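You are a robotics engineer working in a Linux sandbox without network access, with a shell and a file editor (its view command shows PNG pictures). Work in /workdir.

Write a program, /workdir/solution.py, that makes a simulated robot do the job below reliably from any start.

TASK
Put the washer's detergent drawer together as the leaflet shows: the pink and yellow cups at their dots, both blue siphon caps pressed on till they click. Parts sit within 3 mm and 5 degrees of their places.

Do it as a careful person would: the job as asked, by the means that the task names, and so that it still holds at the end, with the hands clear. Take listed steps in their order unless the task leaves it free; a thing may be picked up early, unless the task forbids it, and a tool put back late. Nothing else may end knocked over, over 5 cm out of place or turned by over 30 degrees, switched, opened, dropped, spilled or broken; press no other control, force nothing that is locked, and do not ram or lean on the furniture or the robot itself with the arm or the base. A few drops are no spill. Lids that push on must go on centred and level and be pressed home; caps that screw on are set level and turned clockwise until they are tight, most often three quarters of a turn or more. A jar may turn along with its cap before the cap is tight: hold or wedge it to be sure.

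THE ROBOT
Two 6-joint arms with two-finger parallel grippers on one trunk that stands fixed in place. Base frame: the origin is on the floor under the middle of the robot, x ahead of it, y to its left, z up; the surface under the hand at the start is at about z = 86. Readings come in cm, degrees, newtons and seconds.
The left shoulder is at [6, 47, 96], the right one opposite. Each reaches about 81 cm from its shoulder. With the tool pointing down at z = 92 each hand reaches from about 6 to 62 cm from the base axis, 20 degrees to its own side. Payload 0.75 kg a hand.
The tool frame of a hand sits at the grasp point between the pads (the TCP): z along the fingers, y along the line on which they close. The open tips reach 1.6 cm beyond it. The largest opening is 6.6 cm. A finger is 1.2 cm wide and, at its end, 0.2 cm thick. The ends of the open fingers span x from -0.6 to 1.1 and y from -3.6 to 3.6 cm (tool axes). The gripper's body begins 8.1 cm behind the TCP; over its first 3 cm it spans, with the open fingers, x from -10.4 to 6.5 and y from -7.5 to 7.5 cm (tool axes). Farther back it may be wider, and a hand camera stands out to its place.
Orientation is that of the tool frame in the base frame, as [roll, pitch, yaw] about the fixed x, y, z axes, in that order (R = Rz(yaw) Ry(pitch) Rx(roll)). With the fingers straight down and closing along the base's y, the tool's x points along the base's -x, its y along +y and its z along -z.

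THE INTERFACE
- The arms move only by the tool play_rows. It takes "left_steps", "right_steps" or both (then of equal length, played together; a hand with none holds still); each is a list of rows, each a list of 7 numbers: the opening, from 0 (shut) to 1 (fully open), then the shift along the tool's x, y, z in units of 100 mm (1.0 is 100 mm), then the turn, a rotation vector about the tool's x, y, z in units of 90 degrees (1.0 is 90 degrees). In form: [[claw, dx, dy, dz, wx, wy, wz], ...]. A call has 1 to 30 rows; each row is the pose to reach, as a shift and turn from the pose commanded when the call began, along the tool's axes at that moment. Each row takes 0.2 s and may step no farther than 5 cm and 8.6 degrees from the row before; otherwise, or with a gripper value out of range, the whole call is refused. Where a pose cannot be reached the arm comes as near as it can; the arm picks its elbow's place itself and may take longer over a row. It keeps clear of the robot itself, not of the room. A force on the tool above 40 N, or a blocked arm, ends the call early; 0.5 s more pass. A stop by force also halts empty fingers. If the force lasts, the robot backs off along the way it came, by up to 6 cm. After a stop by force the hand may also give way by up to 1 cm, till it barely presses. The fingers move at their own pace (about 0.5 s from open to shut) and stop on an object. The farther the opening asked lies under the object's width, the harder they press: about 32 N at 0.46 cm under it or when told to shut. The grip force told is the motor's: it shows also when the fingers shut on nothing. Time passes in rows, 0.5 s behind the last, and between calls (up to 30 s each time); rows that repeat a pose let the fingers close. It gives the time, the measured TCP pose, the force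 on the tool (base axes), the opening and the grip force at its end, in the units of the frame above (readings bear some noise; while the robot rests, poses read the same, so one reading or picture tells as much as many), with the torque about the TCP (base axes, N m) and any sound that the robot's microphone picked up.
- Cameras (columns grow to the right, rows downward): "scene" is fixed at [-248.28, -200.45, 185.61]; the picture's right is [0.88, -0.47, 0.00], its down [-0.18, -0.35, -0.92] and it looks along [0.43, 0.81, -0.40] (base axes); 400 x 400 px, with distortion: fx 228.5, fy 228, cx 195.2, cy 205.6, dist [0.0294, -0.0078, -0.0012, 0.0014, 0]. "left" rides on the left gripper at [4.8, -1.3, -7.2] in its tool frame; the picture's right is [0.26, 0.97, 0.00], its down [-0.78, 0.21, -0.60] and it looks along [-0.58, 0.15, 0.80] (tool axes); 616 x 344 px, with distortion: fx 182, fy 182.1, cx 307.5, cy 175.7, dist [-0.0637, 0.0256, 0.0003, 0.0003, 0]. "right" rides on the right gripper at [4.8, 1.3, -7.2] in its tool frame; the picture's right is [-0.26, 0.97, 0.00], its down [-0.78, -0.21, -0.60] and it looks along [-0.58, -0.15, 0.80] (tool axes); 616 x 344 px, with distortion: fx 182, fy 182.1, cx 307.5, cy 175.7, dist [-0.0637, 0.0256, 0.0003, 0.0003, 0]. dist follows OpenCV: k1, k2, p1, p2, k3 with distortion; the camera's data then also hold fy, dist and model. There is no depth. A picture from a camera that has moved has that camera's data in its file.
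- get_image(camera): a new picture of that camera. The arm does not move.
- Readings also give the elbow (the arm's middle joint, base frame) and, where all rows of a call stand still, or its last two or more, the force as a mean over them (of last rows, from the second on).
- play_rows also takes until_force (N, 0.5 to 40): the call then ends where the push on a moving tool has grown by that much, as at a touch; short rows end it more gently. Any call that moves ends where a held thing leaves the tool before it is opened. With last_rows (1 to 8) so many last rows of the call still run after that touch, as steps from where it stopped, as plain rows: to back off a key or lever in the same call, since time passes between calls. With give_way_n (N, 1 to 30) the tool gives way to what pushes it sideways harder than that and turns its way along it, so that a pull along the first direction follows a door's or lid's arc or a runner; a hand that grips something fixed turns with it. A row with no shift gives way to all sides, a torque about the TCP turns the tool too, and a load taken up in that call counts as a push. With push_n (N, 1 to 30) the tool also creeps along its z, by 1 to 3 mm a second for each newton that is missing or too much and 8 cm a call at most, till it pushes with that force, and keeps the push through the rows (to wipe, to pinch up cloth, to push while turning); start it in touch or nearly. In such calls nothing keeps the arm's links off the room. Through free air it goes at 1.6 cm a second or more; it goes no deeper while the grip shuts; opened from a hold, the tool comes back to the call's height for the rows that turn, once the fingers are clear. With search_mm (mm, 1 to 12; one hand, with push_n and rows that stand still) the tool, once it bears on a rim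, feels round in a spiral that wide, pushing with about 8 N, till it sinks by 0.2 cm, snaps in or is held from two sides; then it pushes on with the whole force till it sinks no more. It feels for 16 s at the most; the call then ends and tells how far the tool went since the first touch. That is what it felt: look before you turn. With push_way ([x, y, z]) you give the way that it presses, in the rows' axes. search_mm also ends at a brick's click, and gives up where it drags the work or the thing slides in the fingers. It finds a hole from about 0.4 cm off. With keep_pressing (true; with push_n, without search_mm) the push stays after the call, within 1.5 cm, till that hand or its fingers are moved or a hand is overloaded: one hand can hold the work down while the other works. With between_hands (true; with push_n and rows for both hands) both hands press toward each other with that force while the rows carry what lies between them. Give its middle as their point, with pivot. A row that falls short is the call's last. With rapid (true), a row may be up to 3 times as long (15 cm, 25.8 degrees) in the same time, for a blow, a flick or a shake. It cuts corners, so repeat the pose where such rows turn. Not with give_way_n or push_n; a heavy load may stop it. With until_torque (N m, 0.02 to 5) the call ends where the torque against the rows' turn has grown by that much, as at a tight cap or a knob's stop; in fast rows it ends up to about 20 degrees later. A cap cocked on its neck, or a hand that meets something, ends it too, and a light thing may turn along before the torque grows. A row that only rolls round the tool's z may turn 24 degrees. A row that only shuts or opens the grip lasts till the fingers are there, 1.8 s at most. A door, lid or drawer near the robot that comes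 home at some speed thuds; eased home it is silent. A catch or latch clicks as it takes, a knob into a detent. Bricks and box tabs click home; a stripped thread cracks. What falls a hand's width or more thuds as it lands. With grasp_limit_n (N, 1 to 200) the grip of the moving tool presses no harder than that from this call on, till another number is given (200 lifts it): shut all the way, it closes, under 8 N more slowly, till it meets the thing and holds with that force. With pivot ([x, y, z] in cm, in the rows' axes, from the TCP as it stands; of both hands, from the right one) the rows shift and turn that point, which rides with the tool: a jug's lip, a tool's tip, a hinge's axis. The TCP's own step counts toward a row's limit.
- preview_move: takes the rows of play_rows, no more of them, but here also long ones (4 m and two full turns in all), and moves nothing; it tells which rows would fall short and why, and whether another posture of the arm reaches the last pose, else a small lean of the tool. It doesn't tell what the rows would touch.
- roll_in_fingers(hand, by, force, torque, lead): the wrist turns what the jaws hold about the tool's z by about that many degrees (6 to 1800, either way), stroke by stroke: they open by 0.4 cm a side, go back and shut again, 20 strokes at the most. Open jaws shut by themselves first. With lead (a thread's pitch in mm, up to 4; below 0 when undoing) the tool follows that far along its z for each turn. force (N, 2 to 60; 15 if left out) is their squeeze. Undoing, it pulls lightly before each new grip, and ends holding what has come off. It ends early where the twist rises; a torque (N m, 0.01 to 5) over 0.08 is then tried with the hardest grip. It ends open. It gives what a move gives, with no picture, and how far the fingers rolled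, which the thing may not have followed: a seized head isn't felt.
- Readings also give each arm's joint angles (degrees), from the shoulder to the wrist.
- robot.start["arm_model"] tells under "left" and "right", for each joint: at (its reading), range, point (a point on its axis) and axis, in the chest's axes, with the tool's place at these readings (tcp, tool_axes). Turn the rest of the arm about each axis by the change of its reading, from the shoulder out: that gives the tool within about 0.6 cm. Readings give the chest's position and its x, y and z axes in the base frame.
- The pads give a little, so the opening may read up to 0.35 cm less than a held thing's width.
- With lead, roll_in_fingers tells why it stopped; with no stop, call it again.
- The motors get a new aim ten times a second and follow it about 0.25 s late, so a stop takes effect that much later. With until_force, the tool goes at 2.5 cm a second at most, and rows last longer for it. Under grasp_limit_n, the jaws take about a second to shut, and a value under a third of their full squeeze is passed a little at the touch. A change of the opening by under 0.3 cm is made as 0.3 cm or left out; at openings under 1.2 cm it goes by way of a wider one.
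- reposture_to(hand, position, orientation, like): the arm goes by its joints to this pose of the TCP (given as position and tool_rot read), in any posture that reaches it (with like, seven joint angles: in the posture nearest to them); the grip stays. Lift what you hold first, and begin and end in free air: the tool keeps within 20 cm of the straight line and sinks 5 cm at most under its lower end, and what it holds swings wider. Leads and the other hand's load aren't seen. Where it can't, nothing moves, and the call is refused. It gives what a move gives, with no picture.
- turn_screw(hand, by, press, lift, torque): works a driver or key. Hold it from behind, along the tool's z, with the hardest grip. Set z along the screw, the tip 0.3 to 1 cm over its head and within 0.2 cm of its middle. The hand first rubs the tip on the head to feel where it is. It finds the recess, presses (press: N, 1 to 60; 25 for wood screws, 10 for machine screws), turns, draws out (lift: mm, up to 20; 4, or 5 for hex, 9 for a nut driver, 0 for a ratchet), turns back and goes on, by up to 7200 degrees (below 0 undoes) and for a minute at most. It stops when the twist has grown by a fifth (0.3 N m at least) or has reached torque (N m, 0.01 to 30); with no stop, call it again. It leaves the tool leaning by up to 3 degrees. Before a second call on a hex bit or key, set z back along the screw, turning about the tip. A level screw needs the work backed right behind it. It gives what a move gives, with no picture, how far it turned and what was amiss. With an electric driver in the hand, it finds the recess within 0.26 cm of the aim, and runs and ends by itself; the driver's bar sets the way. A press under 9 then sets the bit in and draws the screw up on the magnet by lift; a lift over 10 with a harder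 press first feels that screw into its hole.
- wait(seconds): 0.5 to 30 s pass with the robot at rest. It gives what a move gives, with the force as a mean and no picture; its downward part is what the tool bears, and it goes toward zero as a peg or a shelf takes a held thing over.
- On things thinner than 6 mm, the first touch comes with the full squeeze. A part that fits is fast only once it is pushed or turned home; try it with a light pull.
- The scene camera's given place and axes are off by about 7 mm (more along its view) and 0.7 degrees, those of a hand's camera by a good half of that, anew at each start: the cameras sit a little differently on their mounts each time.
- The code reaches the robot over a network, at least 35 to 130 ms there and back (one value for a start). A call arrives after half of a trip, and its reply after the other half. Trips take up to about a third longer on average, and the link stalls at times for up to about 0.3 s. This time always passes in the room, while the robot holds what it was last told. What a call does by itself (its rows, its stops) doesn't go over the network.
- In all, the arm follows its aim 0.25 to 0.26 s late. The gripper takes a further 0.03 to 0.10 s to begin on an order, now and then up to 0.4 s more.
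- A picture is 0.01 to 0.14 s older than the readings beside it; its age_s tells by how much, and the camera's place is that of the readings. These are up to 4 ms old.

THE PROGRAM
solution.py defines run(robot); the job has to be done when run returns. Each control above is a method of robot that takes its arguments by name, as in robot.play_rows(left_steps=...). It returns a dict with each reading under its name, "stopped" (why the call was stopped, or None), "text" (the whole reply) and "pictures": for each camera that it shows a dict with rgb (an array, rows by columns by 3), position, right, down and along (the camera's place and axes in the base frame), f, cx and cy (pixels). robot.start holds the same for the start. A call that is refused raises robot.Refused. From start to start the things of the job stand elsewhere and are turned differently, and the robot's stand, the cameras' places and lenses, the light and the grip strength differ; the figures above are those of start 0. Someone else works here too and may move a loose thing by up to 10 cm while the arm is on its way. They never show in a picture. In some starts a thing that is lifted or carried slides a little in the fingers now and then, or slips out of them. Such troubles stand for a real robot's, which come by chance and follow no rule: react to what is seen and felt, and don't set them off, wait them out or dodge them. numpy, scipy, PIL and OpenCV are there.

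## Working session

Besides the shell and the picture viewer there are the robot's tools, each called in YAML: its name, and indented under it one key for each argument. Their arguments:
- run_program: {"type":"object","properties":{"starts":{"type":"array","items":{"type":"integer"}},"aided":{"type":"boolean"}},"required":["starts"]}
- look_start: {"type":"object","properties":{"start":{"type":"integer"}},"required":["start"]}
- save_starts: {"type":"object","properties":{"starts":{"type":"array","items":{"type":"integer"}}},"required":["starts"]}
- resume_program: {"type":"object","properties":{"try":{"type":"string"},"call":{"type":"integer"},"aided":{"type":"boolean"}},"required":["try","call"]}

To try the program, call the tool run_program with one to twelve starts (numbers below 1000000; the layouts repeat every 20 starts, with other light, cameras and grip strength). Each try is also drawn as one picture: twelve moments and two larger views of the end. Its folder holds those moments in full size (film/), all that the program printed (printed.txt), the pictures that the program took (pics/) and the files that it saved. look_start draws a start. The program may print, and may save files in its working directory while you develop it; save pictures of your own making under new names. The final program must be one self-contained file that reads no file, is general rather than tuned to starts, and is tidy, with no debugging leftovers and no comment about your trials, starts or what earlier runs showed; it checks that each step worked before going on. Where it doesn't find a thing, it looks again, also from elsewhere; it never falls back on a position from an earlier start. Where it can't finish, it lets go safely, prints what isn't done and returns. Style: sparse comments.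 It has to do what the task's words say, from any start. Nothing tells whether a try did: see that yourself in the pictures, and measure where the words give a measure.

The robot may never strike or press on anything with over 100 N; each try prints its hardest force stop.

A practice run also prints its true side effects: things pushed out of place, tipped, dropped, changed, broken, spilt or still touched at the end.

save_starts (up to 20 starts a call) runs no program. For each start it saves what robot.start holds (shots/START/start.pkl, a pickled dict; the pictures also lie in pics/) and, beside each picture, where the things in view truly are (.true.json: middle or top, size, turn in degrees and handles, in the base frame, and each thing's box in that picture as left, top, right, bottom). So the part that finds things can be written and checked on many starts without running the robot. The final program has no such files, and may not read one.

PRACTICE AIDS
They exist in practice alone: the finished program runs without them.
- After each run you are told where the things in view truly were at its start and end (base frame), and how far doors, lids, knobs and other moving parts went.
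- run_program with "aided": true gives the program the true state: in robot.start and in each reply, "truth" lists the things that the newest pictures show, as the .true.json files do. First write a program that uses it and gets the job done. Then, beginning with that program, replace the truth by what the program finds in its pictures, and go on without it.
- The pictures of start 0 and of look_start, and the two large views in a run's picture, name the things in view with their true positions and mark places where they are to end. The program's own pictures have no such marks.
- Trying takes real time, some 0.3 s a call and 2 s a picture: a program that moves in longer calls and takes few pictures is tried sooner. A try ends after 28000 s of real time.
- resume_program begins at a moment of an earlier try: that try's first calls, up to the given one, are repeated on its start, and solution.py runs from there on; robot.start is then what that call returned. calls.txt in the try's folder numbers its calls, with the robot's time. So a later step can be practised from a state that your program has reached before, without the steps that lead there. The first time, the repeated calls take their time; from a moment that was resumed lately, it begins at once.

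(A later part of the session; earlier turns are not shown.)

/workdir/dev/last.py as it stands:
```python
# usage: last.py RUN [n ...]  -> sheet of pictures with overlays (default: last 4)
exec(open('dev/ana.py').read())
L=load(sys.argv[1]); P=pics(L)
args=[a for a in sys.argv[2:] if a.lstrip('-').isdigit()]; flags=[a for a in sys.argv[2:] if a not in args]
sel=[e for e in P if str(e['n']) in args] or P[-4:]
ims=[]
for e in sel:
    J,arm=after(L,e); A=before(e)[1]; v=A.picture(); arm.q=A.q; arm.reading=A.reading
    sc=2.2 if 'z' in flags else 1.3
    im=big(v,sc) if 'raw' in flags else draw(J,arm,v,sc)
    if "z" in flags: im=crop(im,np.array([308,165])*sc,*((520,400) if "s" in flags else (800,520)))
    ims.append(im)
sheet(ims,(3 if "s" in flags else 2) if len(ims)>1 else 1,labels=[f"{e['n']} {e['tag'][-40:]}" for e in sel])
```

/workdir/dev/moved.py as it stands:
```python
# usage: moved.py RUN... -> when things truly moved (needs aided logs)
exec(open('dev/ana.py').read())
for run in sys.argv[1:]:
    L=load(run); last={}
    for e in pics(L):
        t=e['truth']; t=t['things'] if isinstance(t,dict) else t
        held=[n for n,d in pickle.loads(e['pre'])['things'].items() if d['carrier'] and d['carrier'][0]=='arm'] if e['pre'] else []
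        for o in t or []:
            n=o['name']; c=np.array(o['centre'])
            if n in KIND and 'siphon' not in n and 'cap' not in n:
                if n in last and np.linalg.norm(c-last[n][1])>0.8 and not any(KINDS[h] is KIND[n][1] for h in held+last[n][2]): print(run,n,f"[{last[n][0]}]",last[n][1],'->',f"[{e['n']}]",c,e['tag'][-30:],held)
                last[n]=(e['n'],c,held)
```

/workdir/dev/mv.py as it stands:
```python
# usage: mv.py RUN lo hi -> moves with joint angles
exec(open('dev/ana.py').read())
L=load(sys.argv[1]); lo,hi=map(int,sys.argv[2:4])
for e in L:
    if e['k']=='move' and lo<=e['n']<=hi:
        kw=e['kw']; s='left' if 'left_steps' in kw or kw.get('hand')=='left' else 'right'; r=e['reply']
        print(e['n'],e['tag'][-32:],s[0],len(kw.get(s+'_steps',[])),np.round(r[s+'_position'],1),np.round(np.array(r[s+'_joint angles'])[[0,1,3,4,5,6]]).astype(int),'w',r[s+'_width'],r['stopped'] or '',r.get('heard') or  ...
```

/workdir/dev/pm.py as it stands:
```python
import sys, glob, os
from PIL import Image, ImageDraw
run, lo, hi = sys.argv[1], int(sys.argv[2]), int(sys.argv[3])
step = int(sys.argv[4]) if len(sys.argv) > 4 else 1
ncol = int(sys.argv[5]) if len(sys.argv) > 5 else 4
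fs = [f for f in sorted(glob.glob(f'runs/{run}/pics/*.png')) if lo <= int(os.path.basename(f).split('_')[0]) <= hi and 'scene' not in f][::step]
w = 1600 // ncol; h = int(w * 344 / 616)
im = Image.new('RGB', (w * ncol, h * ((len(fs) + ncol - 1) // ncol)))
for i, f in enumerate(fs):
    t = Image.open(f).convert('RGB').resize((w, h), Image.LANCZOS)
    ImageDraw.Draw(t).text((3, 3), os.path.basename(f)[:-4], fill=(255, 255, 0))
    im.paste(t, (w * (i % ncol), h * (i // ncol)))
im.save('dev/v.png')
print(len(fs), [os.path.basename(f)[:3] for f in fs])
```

```bash
cd /workdir && export OMP_NUM_THREADS=1; awk -F'[][]' '$2>=323 && $2<=410' runs/037_start203/notes.txt | grep -v " J " | sed 's/  */ /g' | cut -c1-170; python dev/mv.py 037_start203 375 410; python dev/moved.py 037_start203 | head -8; python dev/pm.py 037_start203 370 470 1 5 >/dev/null; ls runs/037_start203/pics/*.png | wc -l
```

```text
[323] look ['advance', 'sits'] strainer 0.54 [ 0.03 0.12 -0.11 1.17 1.03 0.44]
[323] SITS strainer 0.54 [ 0.06 0.13 -0.11 1.18 1.02 0.41] 0.54
[323] MARK next panel
[323] PLAN panel panel 3.33 left 25 1.40 None
[325] look ['take', 'expect'] panel 0.55 [ 0.1 -0.16 0.45 -0.55 -0.49 -0.19]
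[327] look ['take', 'expect'] panel 0.44 [-0.1 -0.08 0.01 -0.18 -0.07 -0.09]
[329] look ['move', 'take'] panel 0.46 [-0.06 0.09 -0.12 0.14 -0.19 -0.01]
[329] grip miss [-0.13 0.14 -0.07 -0.04 -0.12 -0.23]
[330] width 1.35 1.40 27.00
[332] look ['place', 'move'] panel 0.45 [ 0.06 0.06 -0.02 0.12 -0.86 0.3 ]
[335] look ['fit_in', 'expect'] shell 0.55 [ 0.22 -0.42 0.01 -0.77 -0.46 -0.21]
[335] ANCHOR 233.97 79.19 -1.20
[336] look ['move', 'fit_in'] shell 0.55 [-0.03 -0.05 -0.01 -0.08 0.04 0.02] panel 0.29 [ 0. -0. -0. 0. -0. 0.]
[336] MARK above panel
[338] look ['insert', 'go'] shell 0.55 [-0.19 -0.15 0.04 -0. 0.07 -0.03] panel 0.31 [-0.01 -0.08 -0.04 -0.45 -0.07 -0.04]
[338] GO panel [ 5.99 -1. 1. ] miss [ 0.07 0.02 -0.15] [-0.4 -0.13 -0.29] F -0.60
[340] look ['passed', 'go'] shell 0.55 [-0.18 -0.11 0.01 -0.01 0.06 -0.21] panel 0.29 [ 0. -0. 0. -0. -0. 0.]
[340] GO panel [ 5 -1 1] miss [0.13 0.05 0.22] [-0.09 -0.22 -0.12] F 0.40
[342] look ['passed', 'go'] shell 0.54 [ 0.06 0.31 0.05 0.36 -0.09 -0.92] panel 0.27 [-0. -0. -0. -0.02 0. 0. ]
[342] GO panel [4.1 0.9 0. ] miss [ 0.09 -0.45 -0.05] [-0.21 -0.47 0.77] F -1.40
[344] look ['passed', 'go'] shell 0.51 [-0.03 0.18 0.05 0.08 -0.02 -0.53] panel 0.26 [-0. -0. 0. -0. 0. -0.]
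[344] GO panel [2 0 0] miss [ 0. -0.25 -0.01] [-0.07 -0.09 0.57] F -0.20
[345] REPLY stopped in row 5 (left hand): the force on the tool changed by as much as was asked; the commanded pose now lies on the row's line, as far along as the tool g
[346] look ['passed', 'go'] shell 0.50 [ 0.12 0.17 -0.01 -0.23 -0.07 -0.36] panel 0.34 [ 0.11 0.52 0.02 2.69 -1.01 0.12]
[346] GO panel [0 0 0] miss [-0.01 0.13 1.51] [ 3.13 -1.2 0.55] F 2.70
[349] look ['fit_in', 'insert'] shell 0.54 [-0.06 0.07 0.02 -0.28 0.12 -0.47] panel 0.38 [ 0.01 -0.01 0.02 -0.18 -0.06 0.02]
[351] look ['insert', 'go'] shell 0.55 [-0.17 -0.15 0.03 -0.1 0.1 -0.01] panel 0.37 [ 0. 0.01 -0. 0.08 -0.03 0.01]
[351] GO panel [ 5.99 -1. 1. ] miss [ 0.22 0.2 -0.07] [ 0.31 -0.28 -0.04] F -0.30
[353] look ['insert', 'go'] shell 0.53 [-0.16 -0.19 -0.02 -0.16 0.04 -0.03] panel 0.37 [ 0. 0. -0. 0.04 -0.01 0.01]
[353] GO panel [ 5.99 -1. 1. ] miss [ 0.21 0.34 -0.09] [ 0.72 -0.28 -0.04] F -0.10
[355] look ['insert', 'go'] shell 0.55 [-0.18 -0.16 -0. -0.13 0.05 -0.05] panel 0.38 [ 0. 0. -0. 0.03 -0. 0.01]
[355] GO panel [ 5.99 -1. 1. ] miss [ 0.2 0.33 -0.08] [ 0.77 -0.31 -0.01] F -0.60
[357] look ['insert', 'go'] shell 0.56 [-0.2 -0.16 -0.01 -0.05 0.09 -0.1 ] panel 0.38 [ 0. 0. -0. 0.02 -0. 0.01]
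[357] GO panel [ 5.99 -1. 1. ] miss [0.02 0.09 0.21] [ 0.28 0.09 -0.03] F -1.00
[359] look ['passed', 'go'] shell 0.54 [-0.16 -0.21 0.03 -0.15 -0.01 -0.03] panel 0.36 [ 0. -0. 0. -0.01 -0.02 0.02]
[359] GO panel [ 5 -1 1] miss [0.19 0.37 0.3 ] [ 0.78 -0.39 0.32] F -0.40
[361] look ['passed', 'go'] shell 0.55 [-0.17 -0.2 0.01 -0.15 0.01 -0.08] panel 0.37 [-0. 0.01 -0. 0.07 0. 0.01]
[361] GO panel [ 5 -1 1] miss [0.08 0.18 0.35] [ 0.46 -0.12 0.33] F -0.60
[363] look ['passed', 'go'] shell 0.58 [-0.17 -0.12 0.03 -0.18 0.06 -0.18] panel 0.39 [-0. -0.03 0.02 -0.3 0.03 -0.01]
[363] GO panel [4.1 0.9 0. ] miss [ 0.17 -0.19 0.03] [-0.41 -0.09 0.14] F -1.60
[365] look ['passed', 'go'] shell 0.54 [-0.07 0.04 0.07 -0.1 -0.03 -0.27] panel 0.35 [-0. 0. 0. 0.04 0.01 -0.04]
[365] GO panel [2 0 0] miss [0.03 0.04 0.27] [ 0.43 -0.11 0.41] F 1.90
[366] REPLY None ['heard: click']
[367] look ['passed', 'go'] shell 0.54 [-0.06 0.28 -0. -0.16 0.06 -0.35] panel 0.33 [ 0.03 0.18 0.01 1.57 -0.22 -0.39]
[367] GO panel [0 0 0] miss [0.05 0.02 1.45] [ 2.75 -0.61 0.31] F 15.70
[369] look ['passed', 'go'] shell 0.53 [-0.15 0.02 0.01 0.08 0.16 -0.48] panel 0.32 [ 0.02 0.09 0.02 0.87 -0.23 -0.22]
[369] GO panel [-0.8 0. 0. ] miss [ 0.1 -0.07 2.21] [ 2.11 -0.73 0.27] F 20.00
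[371] look ['fit_in', 'insert'] shell 0.57 [ 0.03 -0.09 0.05 -0.17 -0.06 -0. ] panel 0.31 [-0. 0.1 0.03 0.8 0.01 0.04]
[373] look ['insert', 'go'] shell 0.57 [-0.18 -0.23 0.02 -0.15 0.08 -0.07] panel 0.33 [ 0. -0.01 0. -0.17 -0.04 0.04]
[373] GO panel [ 5.99 -1. 1. ] miss [0.21 0.38 0.03] [ 0.35 -0.18 0.49] F -0.50
[375] look ['insert', 'go'] shell 0.57 [-0.15 -0.15 0.04 -0.05 -0.02 -0.06] panel 0.33 [ 0. -0.01 0. -0.06 -0.02 0.02]
[375] GO panel [ 5.99 -1. 1. ] miss [ 0.17 0.25 -0.04] [ 0.01 -0.12 0.37] F 0.90
[377] look ['insert', 'go'] shell 0.58 [-0.18 -0.19 0.03 -0.11 0.05 -0.1 ] panel 0.33 [ 0. -0. 0. -0.02 -0.01 0.02]
[377] GO panel [ 5.99 -1. 1. ] miss [0.1 0.28 0.02] [ 0.29 -0.1 0.19] F 0.60
[379] look ['insert', 'go'] shell 0.60 [-0.15 -0.16 0.02 -0.13 0. -0.01] panel 0.34 [ 0. -0. 0. -0.03 -0.01 0.01]
[379] GO panel [ 5.99 -1. 1. ] miss [0.08 0.24 0.05] [ 0.22 -0.08 0.13] F -0.30
[381] look ['passed', 'go'] shell 0.60 [-0.17 -0.14 0.01 -0.07 0.03 0.02] panel 0.34 [ 0. -0.02 0. -0.14 -0.02 0.03]
[381] GO panel [ 5 -1 1] miss [ 0.02 0.08 -0.08] [-0.11 0.04 0.12] F -0.10
[383] look ['passed', 'go'] shell 0.11 [-0.24 -0.26 -0.03 -0.25 0.18 -0.11] panel 0.35 [-0. -0.03 0.01 -0.25 -0.02 -0.03]
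[383] GO panel [4.1 0.9 0. ] miss [ 0.89 1.81 -0.62] [ 3.86 -1.45 0.15] F -6.70
[383] TROUBLE a pose is out of reach
[383] MARK next panel
[383] PLAN panel panel 0.93 left 30 1.40 [38.18 29.44]
[385] REPLY None ['heard: click, click']
[388] look ['move', 'set_down'] panel 0.48 [ 0.12 -3.57 0.65 -32.43 -0.63 1.18]
[393] look ['set_down', 'expect'] panel 0.54 [-0.07 0.21 0.03 0.15 0.04 0.5 ]
[393] MARK next panel
[393] PLAN panel panel 0.05 left 5 1.40 None
[396] look ['take', 'expect'] panel 0.61 [ 0.07 -0.2 -0.02 -0.38 -0.01 -0.36]
[398] look ['take', 'expect'] panel 0.49 [ 0.16 0.03 0.05 -0.03 -0.07 -0.03]
[400] look ['move', 'take'] panel 0.48 [ 0.21 -0.01 -0.01 -0.14 -0.16 -0.06]
[400] grip miss [-0.02 0.07 0.03 0.06 -0.29 0.09]
[401] width 1.35 1.40 25.90
[403] look ['place', 'move'] panel 0.48 [ 0.04 -0. -0.02 -0.4 -0.1 0.16]
[406] look ['fit_in', 'expect'] shell 0.07 [ 0.25 -0.16 0.06 -0.18 -0.46 -0.08]
[406] ANCHOR -115.08 -94.67 6.80
[406] TROUBLE the shell is not where it was
[406] MARK next panel
[409] LOCATE shell 0 0.00
376 t_in/insert/go/steer/line/follow l 2 [47.5 25.2 99.2] [  27   41   44    2  116 -162] w 1.35  
378 t_in/insert/go/steer/line/follow l 2 [47.4 25.3 99.3] [  27   41   44    2  117 -162] w 1.35  
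380 sert/passed/go/steer/line/follow l 3 [47.3 25.4 98.1] [  27   40   47    2  114 -162] w 1.35  
382 sert/passed/go/steer/line/follow l 8 [49.4 24.2 96.6] [  26   50   31    4  121 -162] w 1.35  
384 carry/hover/travel/follow/anchor l 0 [49.8 24.  95.8] [  26   52   29    4  121 -161] w 1.35  
385 t_down/carry/hover/travel/follow l 24 [ 45.2  24.5 103.2] [ 35  27  59 -13 105 -33] w 1.36  click, click
386 t_down/carry/hover/travel/follow l 24 [ 39.6  28.  108.6] [ 45   2  88 -30  89  96] w 1.36  
387 t_down/carry/hover/travel/follow l 6 [39.4 28.3 97.2] [ 45   4 108 -34  69 112] w 1.36  
389 /move/set_down/steer/line/follow l 21 [39.8 29.3 94. ] [ 27   5 108   2  62  82] w 1.36  
390 ce/move/set_down/release/fingers l 2 [39.9 29.3 93.9] [ 26   5 108   2  62  82] w 2.06  
391 ance/place/move/set_down/fingers l 2 [39.9 29.3 93.9] [ 26   5 108   2  62  82] w 2.56  
392 e/move/set_down/lift/line/follow l 7 [39.6 29.4 99. ] [ 26   2 102   2  71  82] w 2.56  
394 ce/move/take/hover/travel/follow l 24 [39.1 28.3 99.2] [ 28   3  99   4  74 -47] w 6.56  
395 ce/move/take/hover/travel/follow l 10 [39.  28.  99.4] [ 28   4  98   4  76 -96] w 6.56  
397 ance/place/move/take/line/follow l 4 [39.2 28.1 95.6] [ 28   6 103   3  69 -97] w 2.69  
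399 ance/place/move/take/line/follow l 5 [39.2 28.1 93.4] [ 28   7 106   3  65 -97] w 2.69  
401 /advance/place/move/take/fingers l 2 [39.2 28.1 93.3] [ 28   7 106   3  65 -97] w 1.35  
402 ance/place/move/lift/line/follow l 5 [39.1 28.1 96.2] [ 28   6 102   3  70 -96] w 1.35  
404 fit_in/carry/hover/travel/follow l 24 [ 48.7  25.2 100.6] [28 18 76 -4 77 18] w 1.35  
405 fit_in/carry/hover/travel/follow l 1 [ 48.7  25.2 100.6] [28 18 76 -4 77 18] w 1.35  
407 cate/views/inspect/travel/follow l 24 [ 41.   14.6 100.6] [ 51  12  88 -23  64 -77] w 1.35  
408 cate/views/inspect/travel/follow l 9 [ 37.6  11.4 101. ] [  59   10   92  -29   60 -109] w 1.35  
410 cate/views/inspect/travel/follow l 24 [41.1 11.6 99.7] [ 54  23  73 -22  77  11] w 1.35  
037_start203 detergent drawer shell [381] [45.6 14.1 88.6] -> [383] [47.  13.  88.6] e/fit_in/insert/passed/go/look ['panel']
037_start203 softener cup [381] [49.9 19.5 88.1] -> [383] [51.3 18.3 88.1] e/fit_in/insert/passed/go/look ['panel']
037_start203 bleach cup [381] [48.2 12.7 88.1] -> [383] [49.5 11.5 88.1] e/fit_in/insert/passed/go/look ['panel']
037_start203 liquid gate [381] [43.1 16.4 89.4] -> [383] [44.5 15.2 89.4] e/fit_in/insert/passed/go/look ['panel']
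037_start203 strainer plate [381] [46.2  4.4 89.3] -> [383] [47.5  3.3 89.3] e/fit_in/insert/passed/go/look ['panel']
037_start203 cup cover [381] [49.  16.  91.7] -> [383] [50.4 14.8 91.7] e/fit_in/insert/passed/go/look ['panel']
037_start203 detergent drawer shell [383] [47.  13.  88.6] -> [388] [56.7 22.8 89.7] vance/place/move/set_down/look ['panel']
037_start203 softener cup [383] [51.3 18.3 88.1] -> [388] [51.4 27.  89.8] vance/place/move/set_down/look ['panel']
228
```

```bash
cd /workdir && export OMP_NUM_THREADS=1; python dev/mv.py 037_start203 333 383 | cut -c1-130; grep -E "^\[38[02]\] J" runs/037_start203/notes.txt; cat src/b_kin.py; python dev/last.py 037_start203 346 367 381 383 z
```

```text
333 fit_in/carry/hover/travel/follow l 24 [ 40.9  28.4 107.9] [  26   20   60    4  117 -154] w 1.35  
334 fit_in/carry/hover/travel/follow l 6 [ 45.8  27.2 100.5] [  25   34   54    4  113 -161] w 1.35  
337 t_in/insert/go/steer/line/follow l 5 [44.8 27.3 99.2] [  26   27   65    3  103 -161] w 1.35  
339 sert/passed/go/steer/line/follow l 3 [44.9 27.2 98.6] [  26   27   67    3  102 -161] w 1.35  
341 sert/passed/go/steer/line/follow l 9 [46.  26.9 97.4] [  25   34   59    4  108 -162] w 1.35  
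343 sert/passed/go/steer/line/follow l 5 [46.3 26.7 95.4] [  25   35   60    4  105 -162] w 1.35  
345 sert/passed/go/steer/line/follow l 5 [46.5 26.5 94.8] [  25   36   60    4  104 -163] w 1.35 stopped in row 5 (left hand): the
347 /insert/steer/line/follow/anchor l 0 [46.5 26.5 94.7] [  25   36   60    4  104 -163] w 1.35  
348 /fit_in/insert/steer/line/follow l 7 [46.6 26.2 99.5] [  26   36   52    4  112 -162] w 1.35  
350 t_in/insert/go/steer/line/follow l 3 [46.3 26.1 99.2] [  27   34   56    2  109 -162] w 1.35  
352 t_in/insert/go/steer/line/follow l 2 [46.4 26.1 99.2] [  27   33   56    2  108 -162] w 1.35  
354 t_in/insert/go/steer/line/follow l 2 [46.4 26.1 99.2] [  27   33   56    2  108 -162] w 1.35  
356 t_in/insert/go/steer/line/follow l 2 [46.3 26.3 99.5] [  27   33   55    2  109 -162] w 1.35  
358 sert/passed/go/steer/line/follow l 4 [46.4 26.1 98.6] [  26   33   57    2  107 -162] w 1.35  
360 sert/passed/go/steer/line/follow l 2 [46.3 26.2 98.6] [  26   33   57    2  108 -162] w 1.35  
362 sert/passed/go/steer/line/follow l 9 [47.2 25.9 97.4] [  26   42   46    3  116 -162] w 1.35  
364 sert/passed/go/steer/line/follow l 5 [47.4 25.8 95.5] [  26   41   50    3  112 -163] w 1.35  
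366 sert/passed/go/steer/line/follow l 6 [47.6 25.7 94.7] [  26   42   51    3  110 -163] w 1.35  click
368 sert/passed/go/steer/line/follow l 6 [47.8 25.5 94.6] [  26   44   48    3  112 -163] w 1.35  
370 /fit_in/insert/steer/line/follow l 7 [48.4 25.  99.1] [  26   45   35    4  121 -161] w 1.35  
372 t_in/insert/go/steer/line/follow l 4 [47.5 25.1 99.2] [  27   41   43    3  117 -161] w 1.35  
374 t_in/insert/go/steer/line/follow l 2 [47.5 25.2 99.2] [  27   41   43    2  117 -161] w 1.35  
376 t_in/insert/go/steer/line/follow l 2 [47.5 25.2 99.2] [  27   41   44    2  116 -162] w 1.35  
378 t_in/insert/go/steer/line/follow l 2 [47.4 25.3 99.3] [  27   41   44    2  117 -162] w 1.35  
380 sert/passed/go/steer/line/follow l 3 [47.3 25.4 98.1] [  27   40   47    2  114 -162] w 1.35  
382 sert/passed/go/steer/line/follow l 8 [49.4 24.2 96.6] [  26   50   31    4  121 -162] w 1.35  
[380] J left 0.60 False [-0.114, -0.183, 0.465, -0.096, -0.228, -0.02, 0.201, -1.0, 1.0, -1.0, -1.0, -1.0, 0.201, -1.0, 1.0, -1.0, -1.0, -1.0, -0.117, 0.374, -0.251, -0.03, -0.165, -0.021, -0.042, 0.154, -0.495, -0.273, -0.124, 0.017, 26.943, 40.267, 46.315, 2.15, 114.4, -161.731]
[382] J left 0.30 False [0.107, -0.381, 0.775, 0.251, -4.44, -0.203, -1.0, 1.0, -1.0, 1.0, 1.0, 1.0, -1.0, 1.0, -1.0, 1.0, 1.0, 1.0, -0.117, 0.374, -0.251, -0.03, -0.165, -0.021, -0.042, 0.154, -0.495, -0.273, -0.124, 0.017, 26.308, 50.644, 30.375, 3.569, 125.202, -161.358]


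class Chain:
    """Closed-form kinematics of one arm; six joint angles in degrees."""
    USED = [0, 1, 3, 4, 5, 6]

    def __init__(self, model, chest):
        points, at = np.array(model['point']), model['at']
        self.shoulder = points[1] + np.round(chest)
        self.sign = np.sign(model['axis'][0][2])
        self.limits = np.array(model['range'])[self.USED]
        upper = points[3] - points[1]
        self.upper = np.linalg.norm(upper)
        self.fore = np.linalg.norm(points[5] - points[3])
        self.hand = np.linalg.norm(model['tcp'] - points[5])
        out = rot(Z, self.sign * at[0])[:, 0]
        self.crook = np.degrees(np.arctan2(upper @ out, upper[2])) - at[1]

    def joints(self, q):
        """Elbow, wrist and tool pose."""
        base = rot(Z, self.sign * q[0])
        elbow = self.shoulder + self.upper * base @ rot(Y, q[1] + self.crook)[:, 2]
        R = base @ rot(Y, q[1] + q[2])
        wrist = elbow + self.fore * R[:, 2]
        R = R @ rot(Z, self.sign * q[3]) @ rot(Y, q[4]) @ rot(Z, self.sign * q[5])
        return elbow, wrist, pose(R, wrist + self.hand * R[:, 2])

    def fk(self, q):
        return self.joints(q)[2]

    def solve(self, T):
        """Joint angles for an array of poses; NaN where they are out of reach."""
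        x, y, z = np.moveaxis(T[..., :3, 3] - self.hand * T[..., :3, 2] - self.shoulder, -1, 0)
        c = (x * x + y * y + z * z - self.upper ** 2 - self.fore ** 2) / (2 * self.upper * self.fore)
        bend = np.arccos(np.where(np.abs(c) > 1, np.nan, c))
        yaw, lean = np.arctan2(y, x), np.arctan2(np.hypot(x, y), z) - np.arctan2(self.fore * np.sin(bend), self.upper + self.fore * c)
        cy, sy, cp, sp = [f(v)[..., None] for v in (yaw, lean + bend) for f in (np.cos, np.sin)]
        ahead, aside = cy * T[..., 0, :3] + sy * T[..., 1, :3], cy * T[..., 1, :3] - sy * T[..., 0, :3]
        down, along = cp * ahead - sp * T[..., 2, :3], sp * ahead + cp * T[..., 2, :3]
        q = [yaw, lean, bend, np.arctan2(aside[..., 2], down[..., 2]), np.arccos(np.clip(along[..., 2], -1, 1)),
             np.arctan2(along[..., 1], -along[..., 0])]
        return np.degrees(np.stack(q, -1)) * [self.sign, 1, 1, self.sign, 1, self.sign] + [0, -self.crook, self.crook, 0, 0, 0]

    def ik(self, T):
        q = self.solve(T)
        return None if np.isnan(q).any() else q

    def strain(self, q):
        """How awkward postures are; infinite where the arm cannot work in them."""
        bend, twist, pitch, roll = q[..., 2] - self.crook, np.abs(q[..., 3]), q[..., 4], np.abs(q[..., 5])
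        fits = ((q > self.limits[:, 0] + 4) & (q < self.limits[:, 1] - 4)).all(-1) & (bend > 20) & (bend < 150) & (pitch > 12) & (twist < 100)
        excess = np.maximum([(55 - bend) / 20, twist / 70, (roll - 110) / 40, (35 - pitch) / 15], 0)
        return np.where(fits, np.square(excess).sum(0), np.inf)
```

View /workdir/dev/v.png

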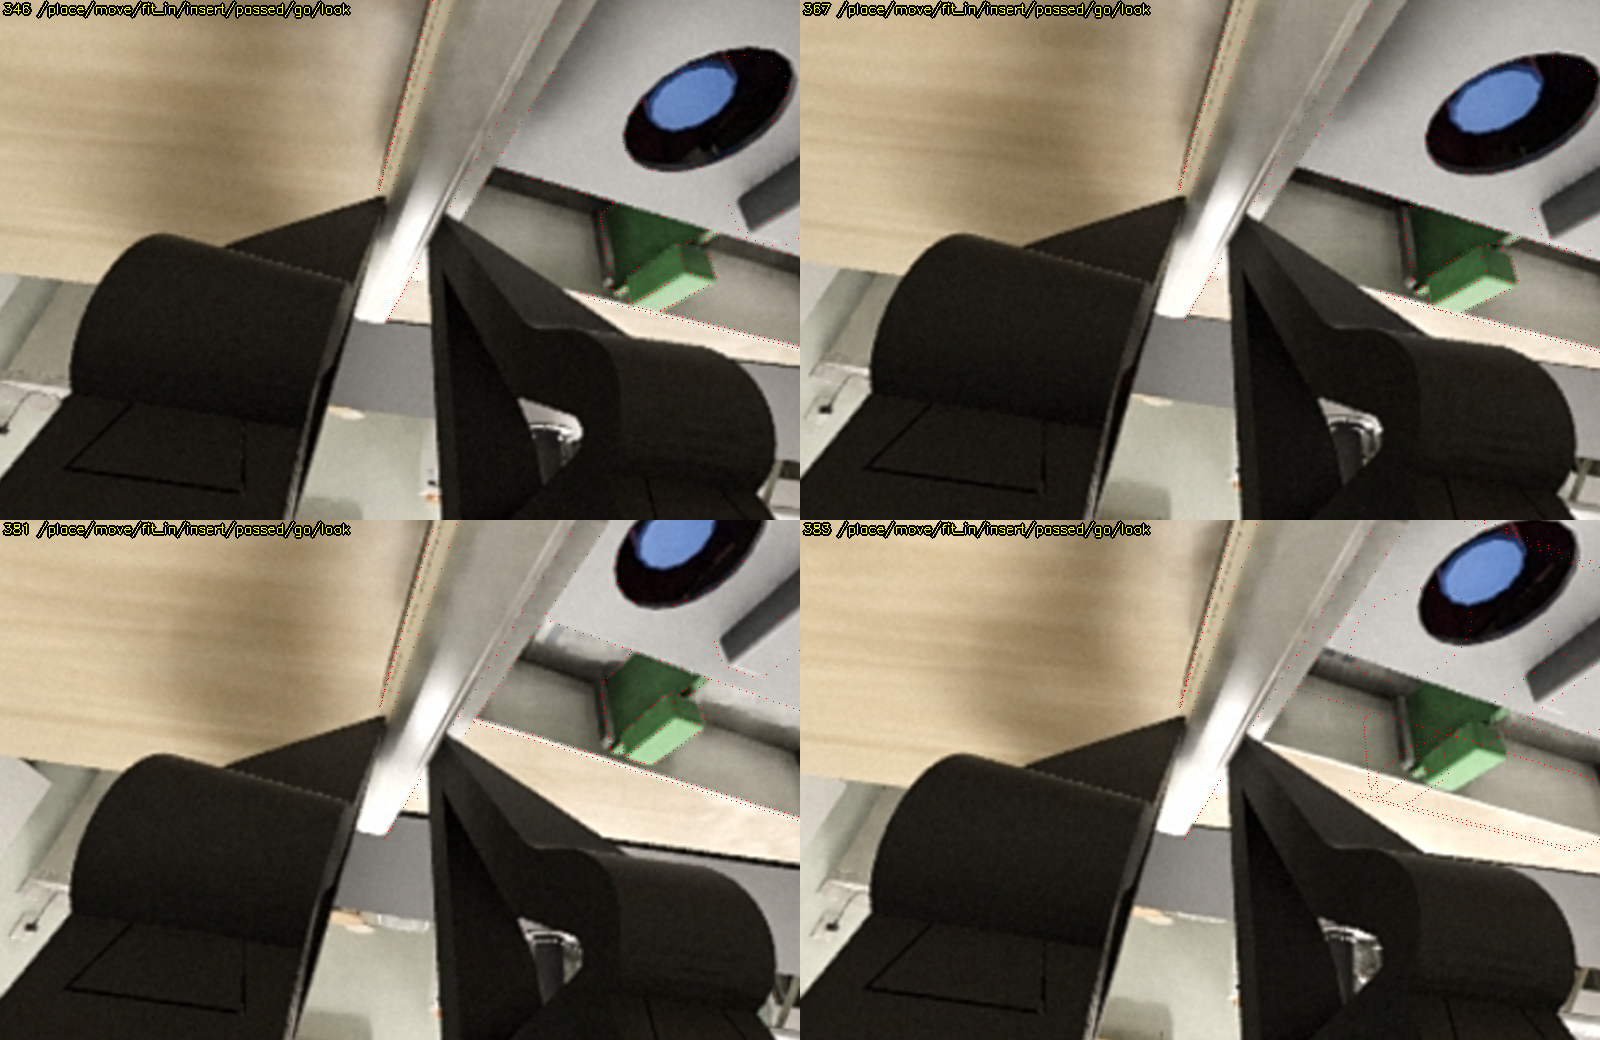

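```bash
cd /workdir; dev/n.sh 037_start202 "PLAN|TROUBLE|FIELD" 120; dev/n.sh 037_start208 "PLAN|TROUBLE|FIELD|SITS|LOCATE" 120; cat src/f_parts.py src/g_belief.py; cat dev/lay.py
```

```text
[19] FIELD 32.63 58.90 60.22 34.13
[21] PLAN pink pink .95 left 15 4.60 None
[51] PLAN yellow yellow 1.92 left 20 4.60 None
[80] PLAN cap 1 cap 1 6.09 right -55 1.90 [41.65 8.43]
[97] PLAN cap 1 cap 1 .52 left 10 1.90 None
[142] PLAN cap 2 cap 2 5.90 right -55 1.90 [40.75 5.18]
[159] PLAN cap 2 cap 2 1.06 left 20 1.90 None
[199] PLAN cover cover 5.20 right -20 1.40 [36.13 2.69]
[217] PLAN cover cover 1.49 left 20 1.40 None
[243] PLAN gate gate 3.90 left 35 2.80 None
[278] PLAN strainer shell .00 left 0 .30 [45.03 7.11]
[289] PLAN strainer strainer .87 right 15 2.80 None
[320] PLAN panel panel .85 right 20 1.40 [50.77 -8.97]
[338] PLAN panel shell .21 left 10 .30 [46.73 12.76]
[351] PLAN panel panel 4.64 right 35 1.40 None
[396] TROUBLE the panel does not go in
[396] PLAN panel panel 1.81 right 40 1.40 [41.82 2.19]
[404] PLAN panel panel 1.56 left 15 1.40 None
[19] FIELD 22.41 49.59 49.59 24.41
[21] PLAN pink pink .55 left 5 4.60 None
[47] SITS pink .51 [-.03 -.06 .05 -.95 .67 .31] .51
[47] PLAN yellow yellow .92 left 15 4.60 None
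[58] TROUBLE the shell is not where it was
[63] LOCATE shell 0 .60
[63] PLAN yellow yellow 2.18 left 15 4.60 None
[67] TROUBLE the shell is not where it was
[72] LOCATE shell 0 .54
[72] PLAN yellow yellow 3.68 left 15 4.60 None
[76] TROUBLE the shell is not where it was
[81] LOCATE shell 0 .54
[81] PLAN yellow yellow 5.18 left 15 4.60 None
[85] TROUBLE the shell is not where it was
[90] LOCATE shell 0 .59
[90] PLAN yellow shell .54 right 10 .30 [33.29 8.22]
[102] PLAN yellow yellow .19 left 15 4.60 [28.54 28.97]
[110] PLAN yellow yellow .43 left 0 4.60 None
[121] TROUBLE the shell is not where it was
[126] LOCATE shell 0 .55
[126] PLAN yellow yellow 1.93 left 0 4.60 None
[145] SITS yellow .63 [.01 -. .07 1.44 -.3 .23] .57
[147] PLAN cap 1 cap 1 .00 right 90 1.90 [30.8 -8.84]
[165] PLAN cap 1 cap 1 3.65 right 50 1.90 [29.27 -3.45]
[186] PLAN cap 1 cap 1 .27 left 10 1.90 None
[211] SITS cap 1 .75 [-.06 .06 .1 1.58 .72 .76] .70
[223] SITS cap 1 .69 [-.05 . .01 .2 -.35 .03] .66
[226] PLAN cap 2 cap 2 .34 right 90 3.70 [30.3 -4.37]
[242] PLAN cap 2 cap 2 3.86 right -55 1.90 [28.09 -1.11]
[259] PLAN cap 2 cap 2 .09 left 0 1.90 None
[287] SITS cap 2 .73 [-.04 . .2 -1.42 .28 .59] .67
[299] SITS cap 2 .76 [-.1 -.01 .04 -.15 -.32 .03] .78
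[299] PLAN cover shell 1.33 left 0 .30 [28.67 -.13]
[311] PLAN cover cover .11 right 0 1.40 None
[341] SITS cover .58 [-.04 .01 -.08 -1.76 .15 .11] .57
[341] PLAN gate gate .15 right 5 2.80 None
[377] SITS gate .58 [-.02 -.19 -.18 -.58 -.96 .17] .54
[377] PLAN strainer strainer 2.12 right 20 2.80 None
[409] SITS strainer .55 [-.11 -.2 .04 -1.73 .95 .42] .54
[409] PLAN panel panel .01 right 0 1.40 None
[442] SITS panel .54 [.01 .01 .65 -.71 -1.6 -.34] .51
[446] SITS panel .62 [-.01 .21 .21 .93 -2.02 -.06] .60


BENCH = 86.0
FLOOR, RIM_HEIGHT = 0.33, 5.2
DOTS, CHANNEL = (-6.15, 0.85), 2.85


class Grasp:
    """Where the tool is in a part's frame, leaning by tilt about the line on which the fingers close."""

    def __init__(self, point, turn, width, tilt, twist=0, shallow=0, fee=0):
        R = rot(Z, turn) @ rot(Y, 180 - tilt) @ rot(Z, twist)
        self.point, self.width, self.tilt, self.fee = np.array(point, float), width, tilt, fee
        self.tool = pose(R, self.point - R @ (PAD + shallow * Z))

    def rolled(self, roll):
        """The tool leaning across the fingers as well; the part swings into line as it is lifted."""
        axis = unit(np.cross(self.tool[:3, 1], Z))
        lift = 0.5 * (self.width + 1) * abs(np.sin(np.radians(roll)))
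        return shift(self.point + lift * Z) @ pose(rot(axis, roll)) @ shift(-self.point) @ self.tool


def fan(grips, tilts=range(-20, 46, 5), **options):
    return [Grasp(*grip, tilt, **options) for grip in grips for tilt in tilts]


class Kind:
    """A sort of part: its shape, its grasps, the turns that leave it the same, its look-alike poses, and how it may come to rest."""

    def __init__(self, shape, grasps=(), turns=(0, 180), slack=1.8, force=18, lying=(), toppled=(), bulk=None, twins=(), rolls=(0,)):
        self.shape, self.grasps, self.rolls, self.slack, self.force, self.twins = shape, grasps, rolls, slack, force, twins
        self.turns = [spin(t) for t in turns]
        self.bulk = shape.boxes if bulk is None else np.array(bulk, float)
        low, high = self.bulk[:, 0::2].min(0), self.bulk[:, 1::2].max(0)
        self.middle, self.radius = (low + high) / 2, np.linalg.norm(high - low) / 2
        grid = np.stack(np.meshgrid(*[np.linspace(a, b, int((b - a) / 1.3) + 2) for a, b in zip(low, high)]), -1).reshape(-1, 3)
        self.skin = grid[((grid == low) | (grid == high)).any(1)]
        self.core = np.vstack([np.stack(np.meshgrid(*[a + (b - a) * (np.arange(n) + 0.5) / n for a, b in box for n in [int((b - a) / 0.6) + 1]]),
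                                        -1).reshape(-1, 3) for box in shape.boxes.reshape(-1, 3, 2)])
        self.rests = [self.resting(R) for R in (np.eye(3), *lying, *toppled)]
        self.usual, self.drops, self.leans = 1 + len(lying), self.rests[:1], bool(toppled) and (high - low).min() < 2.5
        self.falls = self.rests[self.usual:] + [self.resting(between(np.eye(4), pose(R), 0.5)[:3, :3]) for R in toppled if self.leans]
        slants = [np.eye(3), *[rot(axis, a) for axis in (Y, X)[:1 + (len(turns) < 3)] for a in (22, 45, 68, 90)]]
        self.perches = [shift(height * Z) @ self.resting(R) for R in slants for height in np.linspace(FLOOR, RIM_HEIGHT, 4)]

    def resting(self, R):
        lowest = (self.bulk.reshape(-1, 3, 2) * R[2][:, None]).min(2).sum(1).min()
        return pose(R, [*-(R @ self.middle)[:2], BENCH - lowest])

    def laden(self, loads):
        """This kind, known which way round it is, with (kind, pose) pairs riding on it that hide some of its edges."""
        other = copy(self)
        other.shape, other.twins = copy(self.shape), ()
        corners = [apply(T, box.reshape(3, 2).T) for kind, T in loads for box in kind.shape.boxes]
        other.shape.boxes = np.vstack([self.shape.boxes, *[np.sort(c, 0).T.ravel() for c in corners]])
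        return other

    def joined(self, kind, offset):
        """This kind as it looks with another one fixed to it."""
        other = self.laden([(kind, shift(offset))])
        other.shape.edges = np.vstack([self.shape.edges, kind.shape.edges + np.pad(offset, (0, 11))])
        return other

    def nearest(self, T, other):
        """The turn that brings T closest to the other pose."""
        return max(self.turns, key=lambda turn: np.trace(inv(other) @ T @ turn))

    def grasp_like(self, tool, width):
        """The grasp of this width that is nearest to a pose of the tool in the part's frame."""
        return max((grasp for grasp in self.grasps if grasp.width == width),
                   key=lambda grasp: max(np.trace(inv(tool) @ turn @ grasp.tool) for turn in self.turns))

    def settled(self, T):
        """The pose of rest nearest to T."""
        D, rest = min(((T @ turn @ inv(rest), rest) for rest in self.rests for turn in self.turns), key=lambda pair: tipped(pair[0]))
        R = spin(heading(D)) @ rest
        return shift((apply(T, self.middle) - apply(R, self.middle)) * [1, 1, 0]) @ R


def cup(colour):
    shape = Shape(colour, tray(-2.3, 2.3, 2.8, 3.4, 0.31, 0.3), [(0, 0, 0.43, 2.4, 2.8)], bevel=0.08, corner=0.3, step=0.2)
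    rim, waist = [[([0, 0, z], 90, 4.6), ([0, 0, z], 0, 5.6)] for z in (2.75, 1.7)]
    return Kind(shape, fan(rim, range(-10, 31, 5)) + fan(waist, (-135, -105, -90, -75, -48, 48, 75, 90, 105, 135, 180), fee=3), slack=2, force=14,
                toppled=[rot(X, 90), rot(Y, 90), rot(X, 180)], twins=[spin(90)])


def plate(colour, width):
    shape = Shape(colour, [slab(0.4, width, 0, 4.5), slab(1.4, 2.8, 4.5, 5.9)], bevel=[0.03, 0.1], step=0.2)
    kind = Kind(shape, fan([([0, 0, 5.4], 90, 1.4), ([0, 0, 5.5], 0, 2.8)]) +
                fan([([0, 0, 5.4], 0, 2.8)], (-85, -45, -35, 40, 45, 65, 85), shallow=0.35, fee=2) +
                [Grasp([-0.6, 0, 5.2], turn, 1.4, 90, twist, 0.35, 5) for turn in range(-18, 19, 9) for twist in (90, -90)],
                toppled=[rot(Y, 83.7)])
    kind.rests[0], kind.drops = shift([0, 0, BENCH + 0.5]), []
    return kind


SHELL = Kind(Shape('pale', tray(-10.55, 11.45, 6, RIM_HEIGHT, 0.3, FLOOR) + [
    [-10.55, 11.45, -0.3, 0, 0, RIM_HEIGHT], [4.95, 5.25, 0, 6, 0, RIM_HEIGHT], [-11.45, -11.15, -4.5, 4.5, 0, 4.9],
    [-11.15, -10.55, -3.5, 3.5, 0, 5]], dots=[(x, CHANNEL, FLOOR + 0.02, 1.5) for x in DOTS], bevel=0.04),
    fan([([x, y, 4.4], turn + flip, 0.3) for flip in (0, 180) for x, y, turn in (
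        (-5.5, -5.85, 0), (2.5, -5.85, 0), (7, -5.85, 0), (7, 5.85, 0), (11.3, -3, 90), (-10.4, -4.8, 90))], range(-10, 41, 10)),
    turns=[0], slack=2.2, force=25, twins=[shift(0.9 * X) @ spin(180)])
CUPS = {colour: cup(colour) for colour in ('pink', 'yellow')}
CAP = Kind(Shape('blue', posts=[(0, 0, 0.935, 0, 3.7)], step=0.15),
           fan([([0, 0, 2.9], 0, 1.9)], range(-20, 31, 10)) + [Grasp([0, 0, 1.85], 0, 3.7, 90, twist, 0.2) for twist in (90, -90)] +
           fan([([0, 0, 2.9], 0, 1.9)], [50, 55, 60, 65, 70, 90, 110, -50, -55, -70, -90, -110], shallow=0.2),
           turns=range(0, 360, 15), lying=[rot(Y, -90)], force=14, bulk=[slab(1.9, 1.9, 0, 3.7)])
CAP.drops = [CAP.resting(rot(Y, 8))]
COVER = Kind(Shape('pale', [slab(15.7, 6.2, 0.7, 1), slab(1.4, 3.6, 1, 2.4)], holes=[(x, 0, 1, 1.62, 1) for x in (-3.5, 3.5)],
                   bevel=[0.04, 0.1]), fan([([0, 0, 1.95], 90, 1.4), ([0, 0, 1.95], 0, 3.6)], range(-20, 46, 5)),
             force=22, rolls=(0, -10, 10, -20, 20, -30, 30), bulk=[slab(15.7, 6.2, 0, 1), slab(1.4, 3.6, 0, 2.4)])
GATE, STRAINER = plate('green', 5.3), plate('pale', 5.6)
PANEL = Kind(Shape('pale', [[-1.17, 0.25, -7, 7, 0, 7], [0.25, 1.15, -5.28, 5.28, 5.2, 5.45], [0.25, 1.15, 3.55, 5.28, 0, 5.2],
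                            [0.25, 1.15, -5.28, -3.55, 0, 5.2], [-1.21, -1.17, -4, 4, 0.7, 2.8]], bevel=[0.22, 0.02, 0.02, 0.02, 0]),
             [Grasp([-0.45, 0, 6.6 + abs(tilt) / 300], turn, 1.4, tilt) for turn in (90, 270) for tilt in range(-20, 41, 5)] +
             [Grasp([1.05, y, 3.6], 0, 1.73, tilt, twist, 0.15, 3) for y in (-4.415, 4.415) for tilt in (-48, -70, -90) for twist in (0, 180)],
             turns=[0], slack=1.15, force=28, toppled=[rot(Y, -90), rot(Y, 90)], twins=[shift(-0.9 * X) @ spin(180)])
BLOCK = Kind(Shape('brown', [slab(8, 6.6, 0, 1.7)]), twins=[spin(90)])
LEAFLET = Kind(Shape('pale', [[0, 0.2, -21, 21, 0, 30]], step=1), turns=[0],
               bulk=[[-0.4, 0.8, -21.3, 21.3, -0.5, 30.3], [0, 17, -21.3, 21.3, 0, 10.3], [0, 17, -10, 10, 10, 25]])
LEAFLET.rests = [pose(rot(Y, 30), [-14.6, 0, BENCH + 0.5])]
KINDS = {**CUPS, 'cap 1': CAP, 'cap 2': CAP, 'gate': GATE, 'block': BLOCK, 'strainer': STRAINER, 'leaflet': LEAFLET, 'shell': SHELL,
         'panel': PANEL, 'cover': COVER}
SEATS = {'pink': shift([DOTS[0], CHANNEL, FLOOR]), 'yellow': shift([DOTS[1], CHANNEL, FLOOR]),
         'cap 1': shift([DOTS[0], CHANNEL, 1.25]), 'cap 2': shift([DOTS[1], CHANNEL, 1.25]), 'cover': shift([-2.65, CHANNEL, 4.5]),
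         'gate': shift([-1.5, -3, FLOOR]), 'strainer': shift([9.15, CHANNEL, FLOOR]), 'panel': shift([-11.75, 0, 0])}
COVERED = SHELL.joined(COVER, SEATS['cover'][:3, 3])
Entry = namedtuple('Entry', 'travel lean nod aside stops enough shy rails', defaults=(0.6, 0, False))
ENTRIES = {**{cup: Entry(4.87, 7, 0, 0.22, (1.5,)) for cup in CUPS.values()}, CAP: Entry(1.88, 0, 0, 0, (1.0,), 1.05),
           COVER: Entry(0.7, 4.5, 1.4, 0.22, (), 0.38), PANEL: Entry(5, 5.5, 0, -0.22, (2,), shy=-0.08, rails=True),
           **{kind: Entry(4.87, 7, 0, 0.22, (3.25, 1.8), rails=True) for kind in (GATE, STRAINER)}}


class Belief:
    """One Kalman filter over the arms' errors and the poses of all things."""
    NOISE = spread(0.02, 0.02, 0.02, 0.15, 0.15, 0.15)

    def __init__(self):
        self.x, self.P = np.zeros(0), np.zeros((0, 0))

    def slot(self, cov):
        self.x, self.P = np.r_[self.x, np.zeros(len(cov))], block_diag(self.P, cov)
        return np.arange(len(self.x) - len(cov), len(self.x))

    def fade(self, slot, keep, cov):
        self.x[slot] *= keep
        self.P[slot] *= keep
        self.P[:, slot] *= keep
        self.P[np.ix_(slot, slot)] += cov

    def slope(self, model, slots):
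        T, J = model(), np.zeros((6, len(self.x)))
        for k in np.unique(slots):
            self.x[k] += 1e-3
            J[:, k] = log6(inv(T) @ model()) / 1e-3
            self.x[k] -= 1e-3
        return T, J

    def expect(self, model, slots):
        T, J = self.slope(model, slots)
        return T, J @ self.P @ J.T + self.NOISE

    def absorb(self, model, slots, T, H, pull):
        before = self.x.copy()
        for _ in range(2):
            now, J = self.slope(model, slots)
            gain = self.P @ J.T @ np.linalg.inv(np.eye(6) + H @ (J @ self.P @ J.T + self.NOISE))
            self.x = before + gain @ (pull - H @ (log6(inv(T) @ now) - J @ (self.x - before)))
        self.P = self.P - gain @ H @ J @ self.P
        self.P = (self.P + self.P.T) / 2


class Thing:
    """A part whose pose is held relative to its carrier: the bench (None), a hand or another thing."""

    def __init__(self, name, kind, belief):
        self.name, self.kind, self.belief = name, kind, belief
        self.slot = belief.slot(np.eye(6))
        self.base = self.carrier = self.last = None
        self.score = self.lead = 0  # lead: evidence against its look-alike pose
        self.sided = self.fallen = self.perched = self.fixed = False

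    def found(self):
        return self.base is not None and (not isinstance(self.carrier, Thing) or self.carrier.found())

    def upset(self):
        """From now on, reckon with its having fallen over."""
        self.fallen = self.kind is not SHELL

    def forget(self):
        self.last = self.kind.settled(self.pose())
        self.base, self.carrier, self.score, self.lead, self.sided = None, None, 0, 0, False

    def local(self):
        return self.base @ exp6(self.belief.x[self.slot])

    def pose(self):
        return self.carrier.pose() @ self.local() if self.carrier else self.local()

    def middle(self):
        return apply(self.pose(), self.kind.middle)

    def slots(self):
        return np.r_[self.slot, self.carrier.slots()] if self.carrier else self.slot

    def put(self, local, carrier, *sigmas):
        self.base, self.carrier, self.perched = local, carrier, False
        self.doubt(*sigmas, keep=0)

    def rest(self, T, far, turned, firm=True):
        level = self.kind.settled(T)
        lean, rise = tipped(T @ inv(level @ self.kind.nearest(level, T))), apply(T - level, self.kind.middle)[2]
        if self.fallen and self.kind.leans and (lean > 4 or rise > 0.7):
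            self.put(T, None, far, far, 0.6, 6, 6, turned)
        else:
            self.put(level, None, far, far, *((0.03, 2, 2) if self.fallen else (0.03, 0.15, 0.15) if firm else (0.6, 2, 2)), turned)

    def scatter(self, *sigmas):
        """Covariance of the pose from deviations along the carrier's axes, turning about the pads or its own middle."""
        R, t = self.base[:3, :3], self.base[:3, 3]
        lever = t - PAD if isinstance(self.carrier, Arm) else -R @ self.kind.middle
        A = block_diag(R.T, R.T)
        A[:3, 3:] = R.T @ np.radians(np.cross(np.eye(3), lever).T)
        return A @ spread(*sigmas) @ A.T

    def jolt(self):
        """How far the thing may have moved unnoticed."""
        if isinstance(self.carrier, Arm):
            return 0.3, 0.03, 0.3, 1, 7, 1
        return (0.15, 0.15, 0.3, 3, 3, 2) if self.carrier else (0.6, 0.6, 0, 0, 0, 4)

    def doubt(self, *sigmas, keep=1):
        self.belief.fade(self.slot, keep, self.scatter(*sigmas))
exec(open('dev/meas.py').read())
KIND={'detergent drawer shell':('shell',SHELL),'softener cup':('pink',CUPS['pink']),'bleach cup':('yellow',CUPS['yellow']),'cup cover':('cover',COVER),'front panel':('panel',PANEL),'siphon cap':('cap',CAP),'drying block':('block',BLOCK),'detergent drawer leaflet':('leaflet',LEAFLET),'liquid gate':('gate',GATE),'strainer plate':('strainer',STRAINER)}
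def true_pose(o):
    n,k=KIND[o['name']]; x,y,z=o['centre']
    if n=='leaflet': return at(x,y,o['yaw']+90,0)@pose(rot(Y,30),[-9.65,0,86.5])
    if n=='cap' and o['tilt']>45: return at(x,y,o['yaw'],0)@k.rests[1]
    return at(x,y,o['yaw'],o['foot_top_z'][0])
def layout(s):
    d={}
    for c in ('left','right','scene'):
        for o in json.load(open(f'shots/{s}/pics/000_{c}.true.json'))['things']:
            if o['name'] in KIND: d[(o['name'],tuple(o['centre']))]=o
    out={}
    for o in d.values():
        n,k=KIND[o['name']]
        if n=='cap': n+='1' if 'cap1' not in out else '2'
        out[n]=(k,true_pose(o))
    out.setdefault('cover',(COVER,at(56,-11,-90))); out.setdefault('leaflet',(LEAFLET,at(43,-40,0,0)@pose(rot(Y,30),[-9.65,0,86.5])))
    return out
class A_: pass
ARMS=[]
st=pickle.load(open('shots/0/start.pkl','rb'))
for sd in ('left','right'):
    a=A_(); a.side=sd; a.chain=Chain(st['arm_model'][sd],st['chest position']); ARMS.append(a)
```

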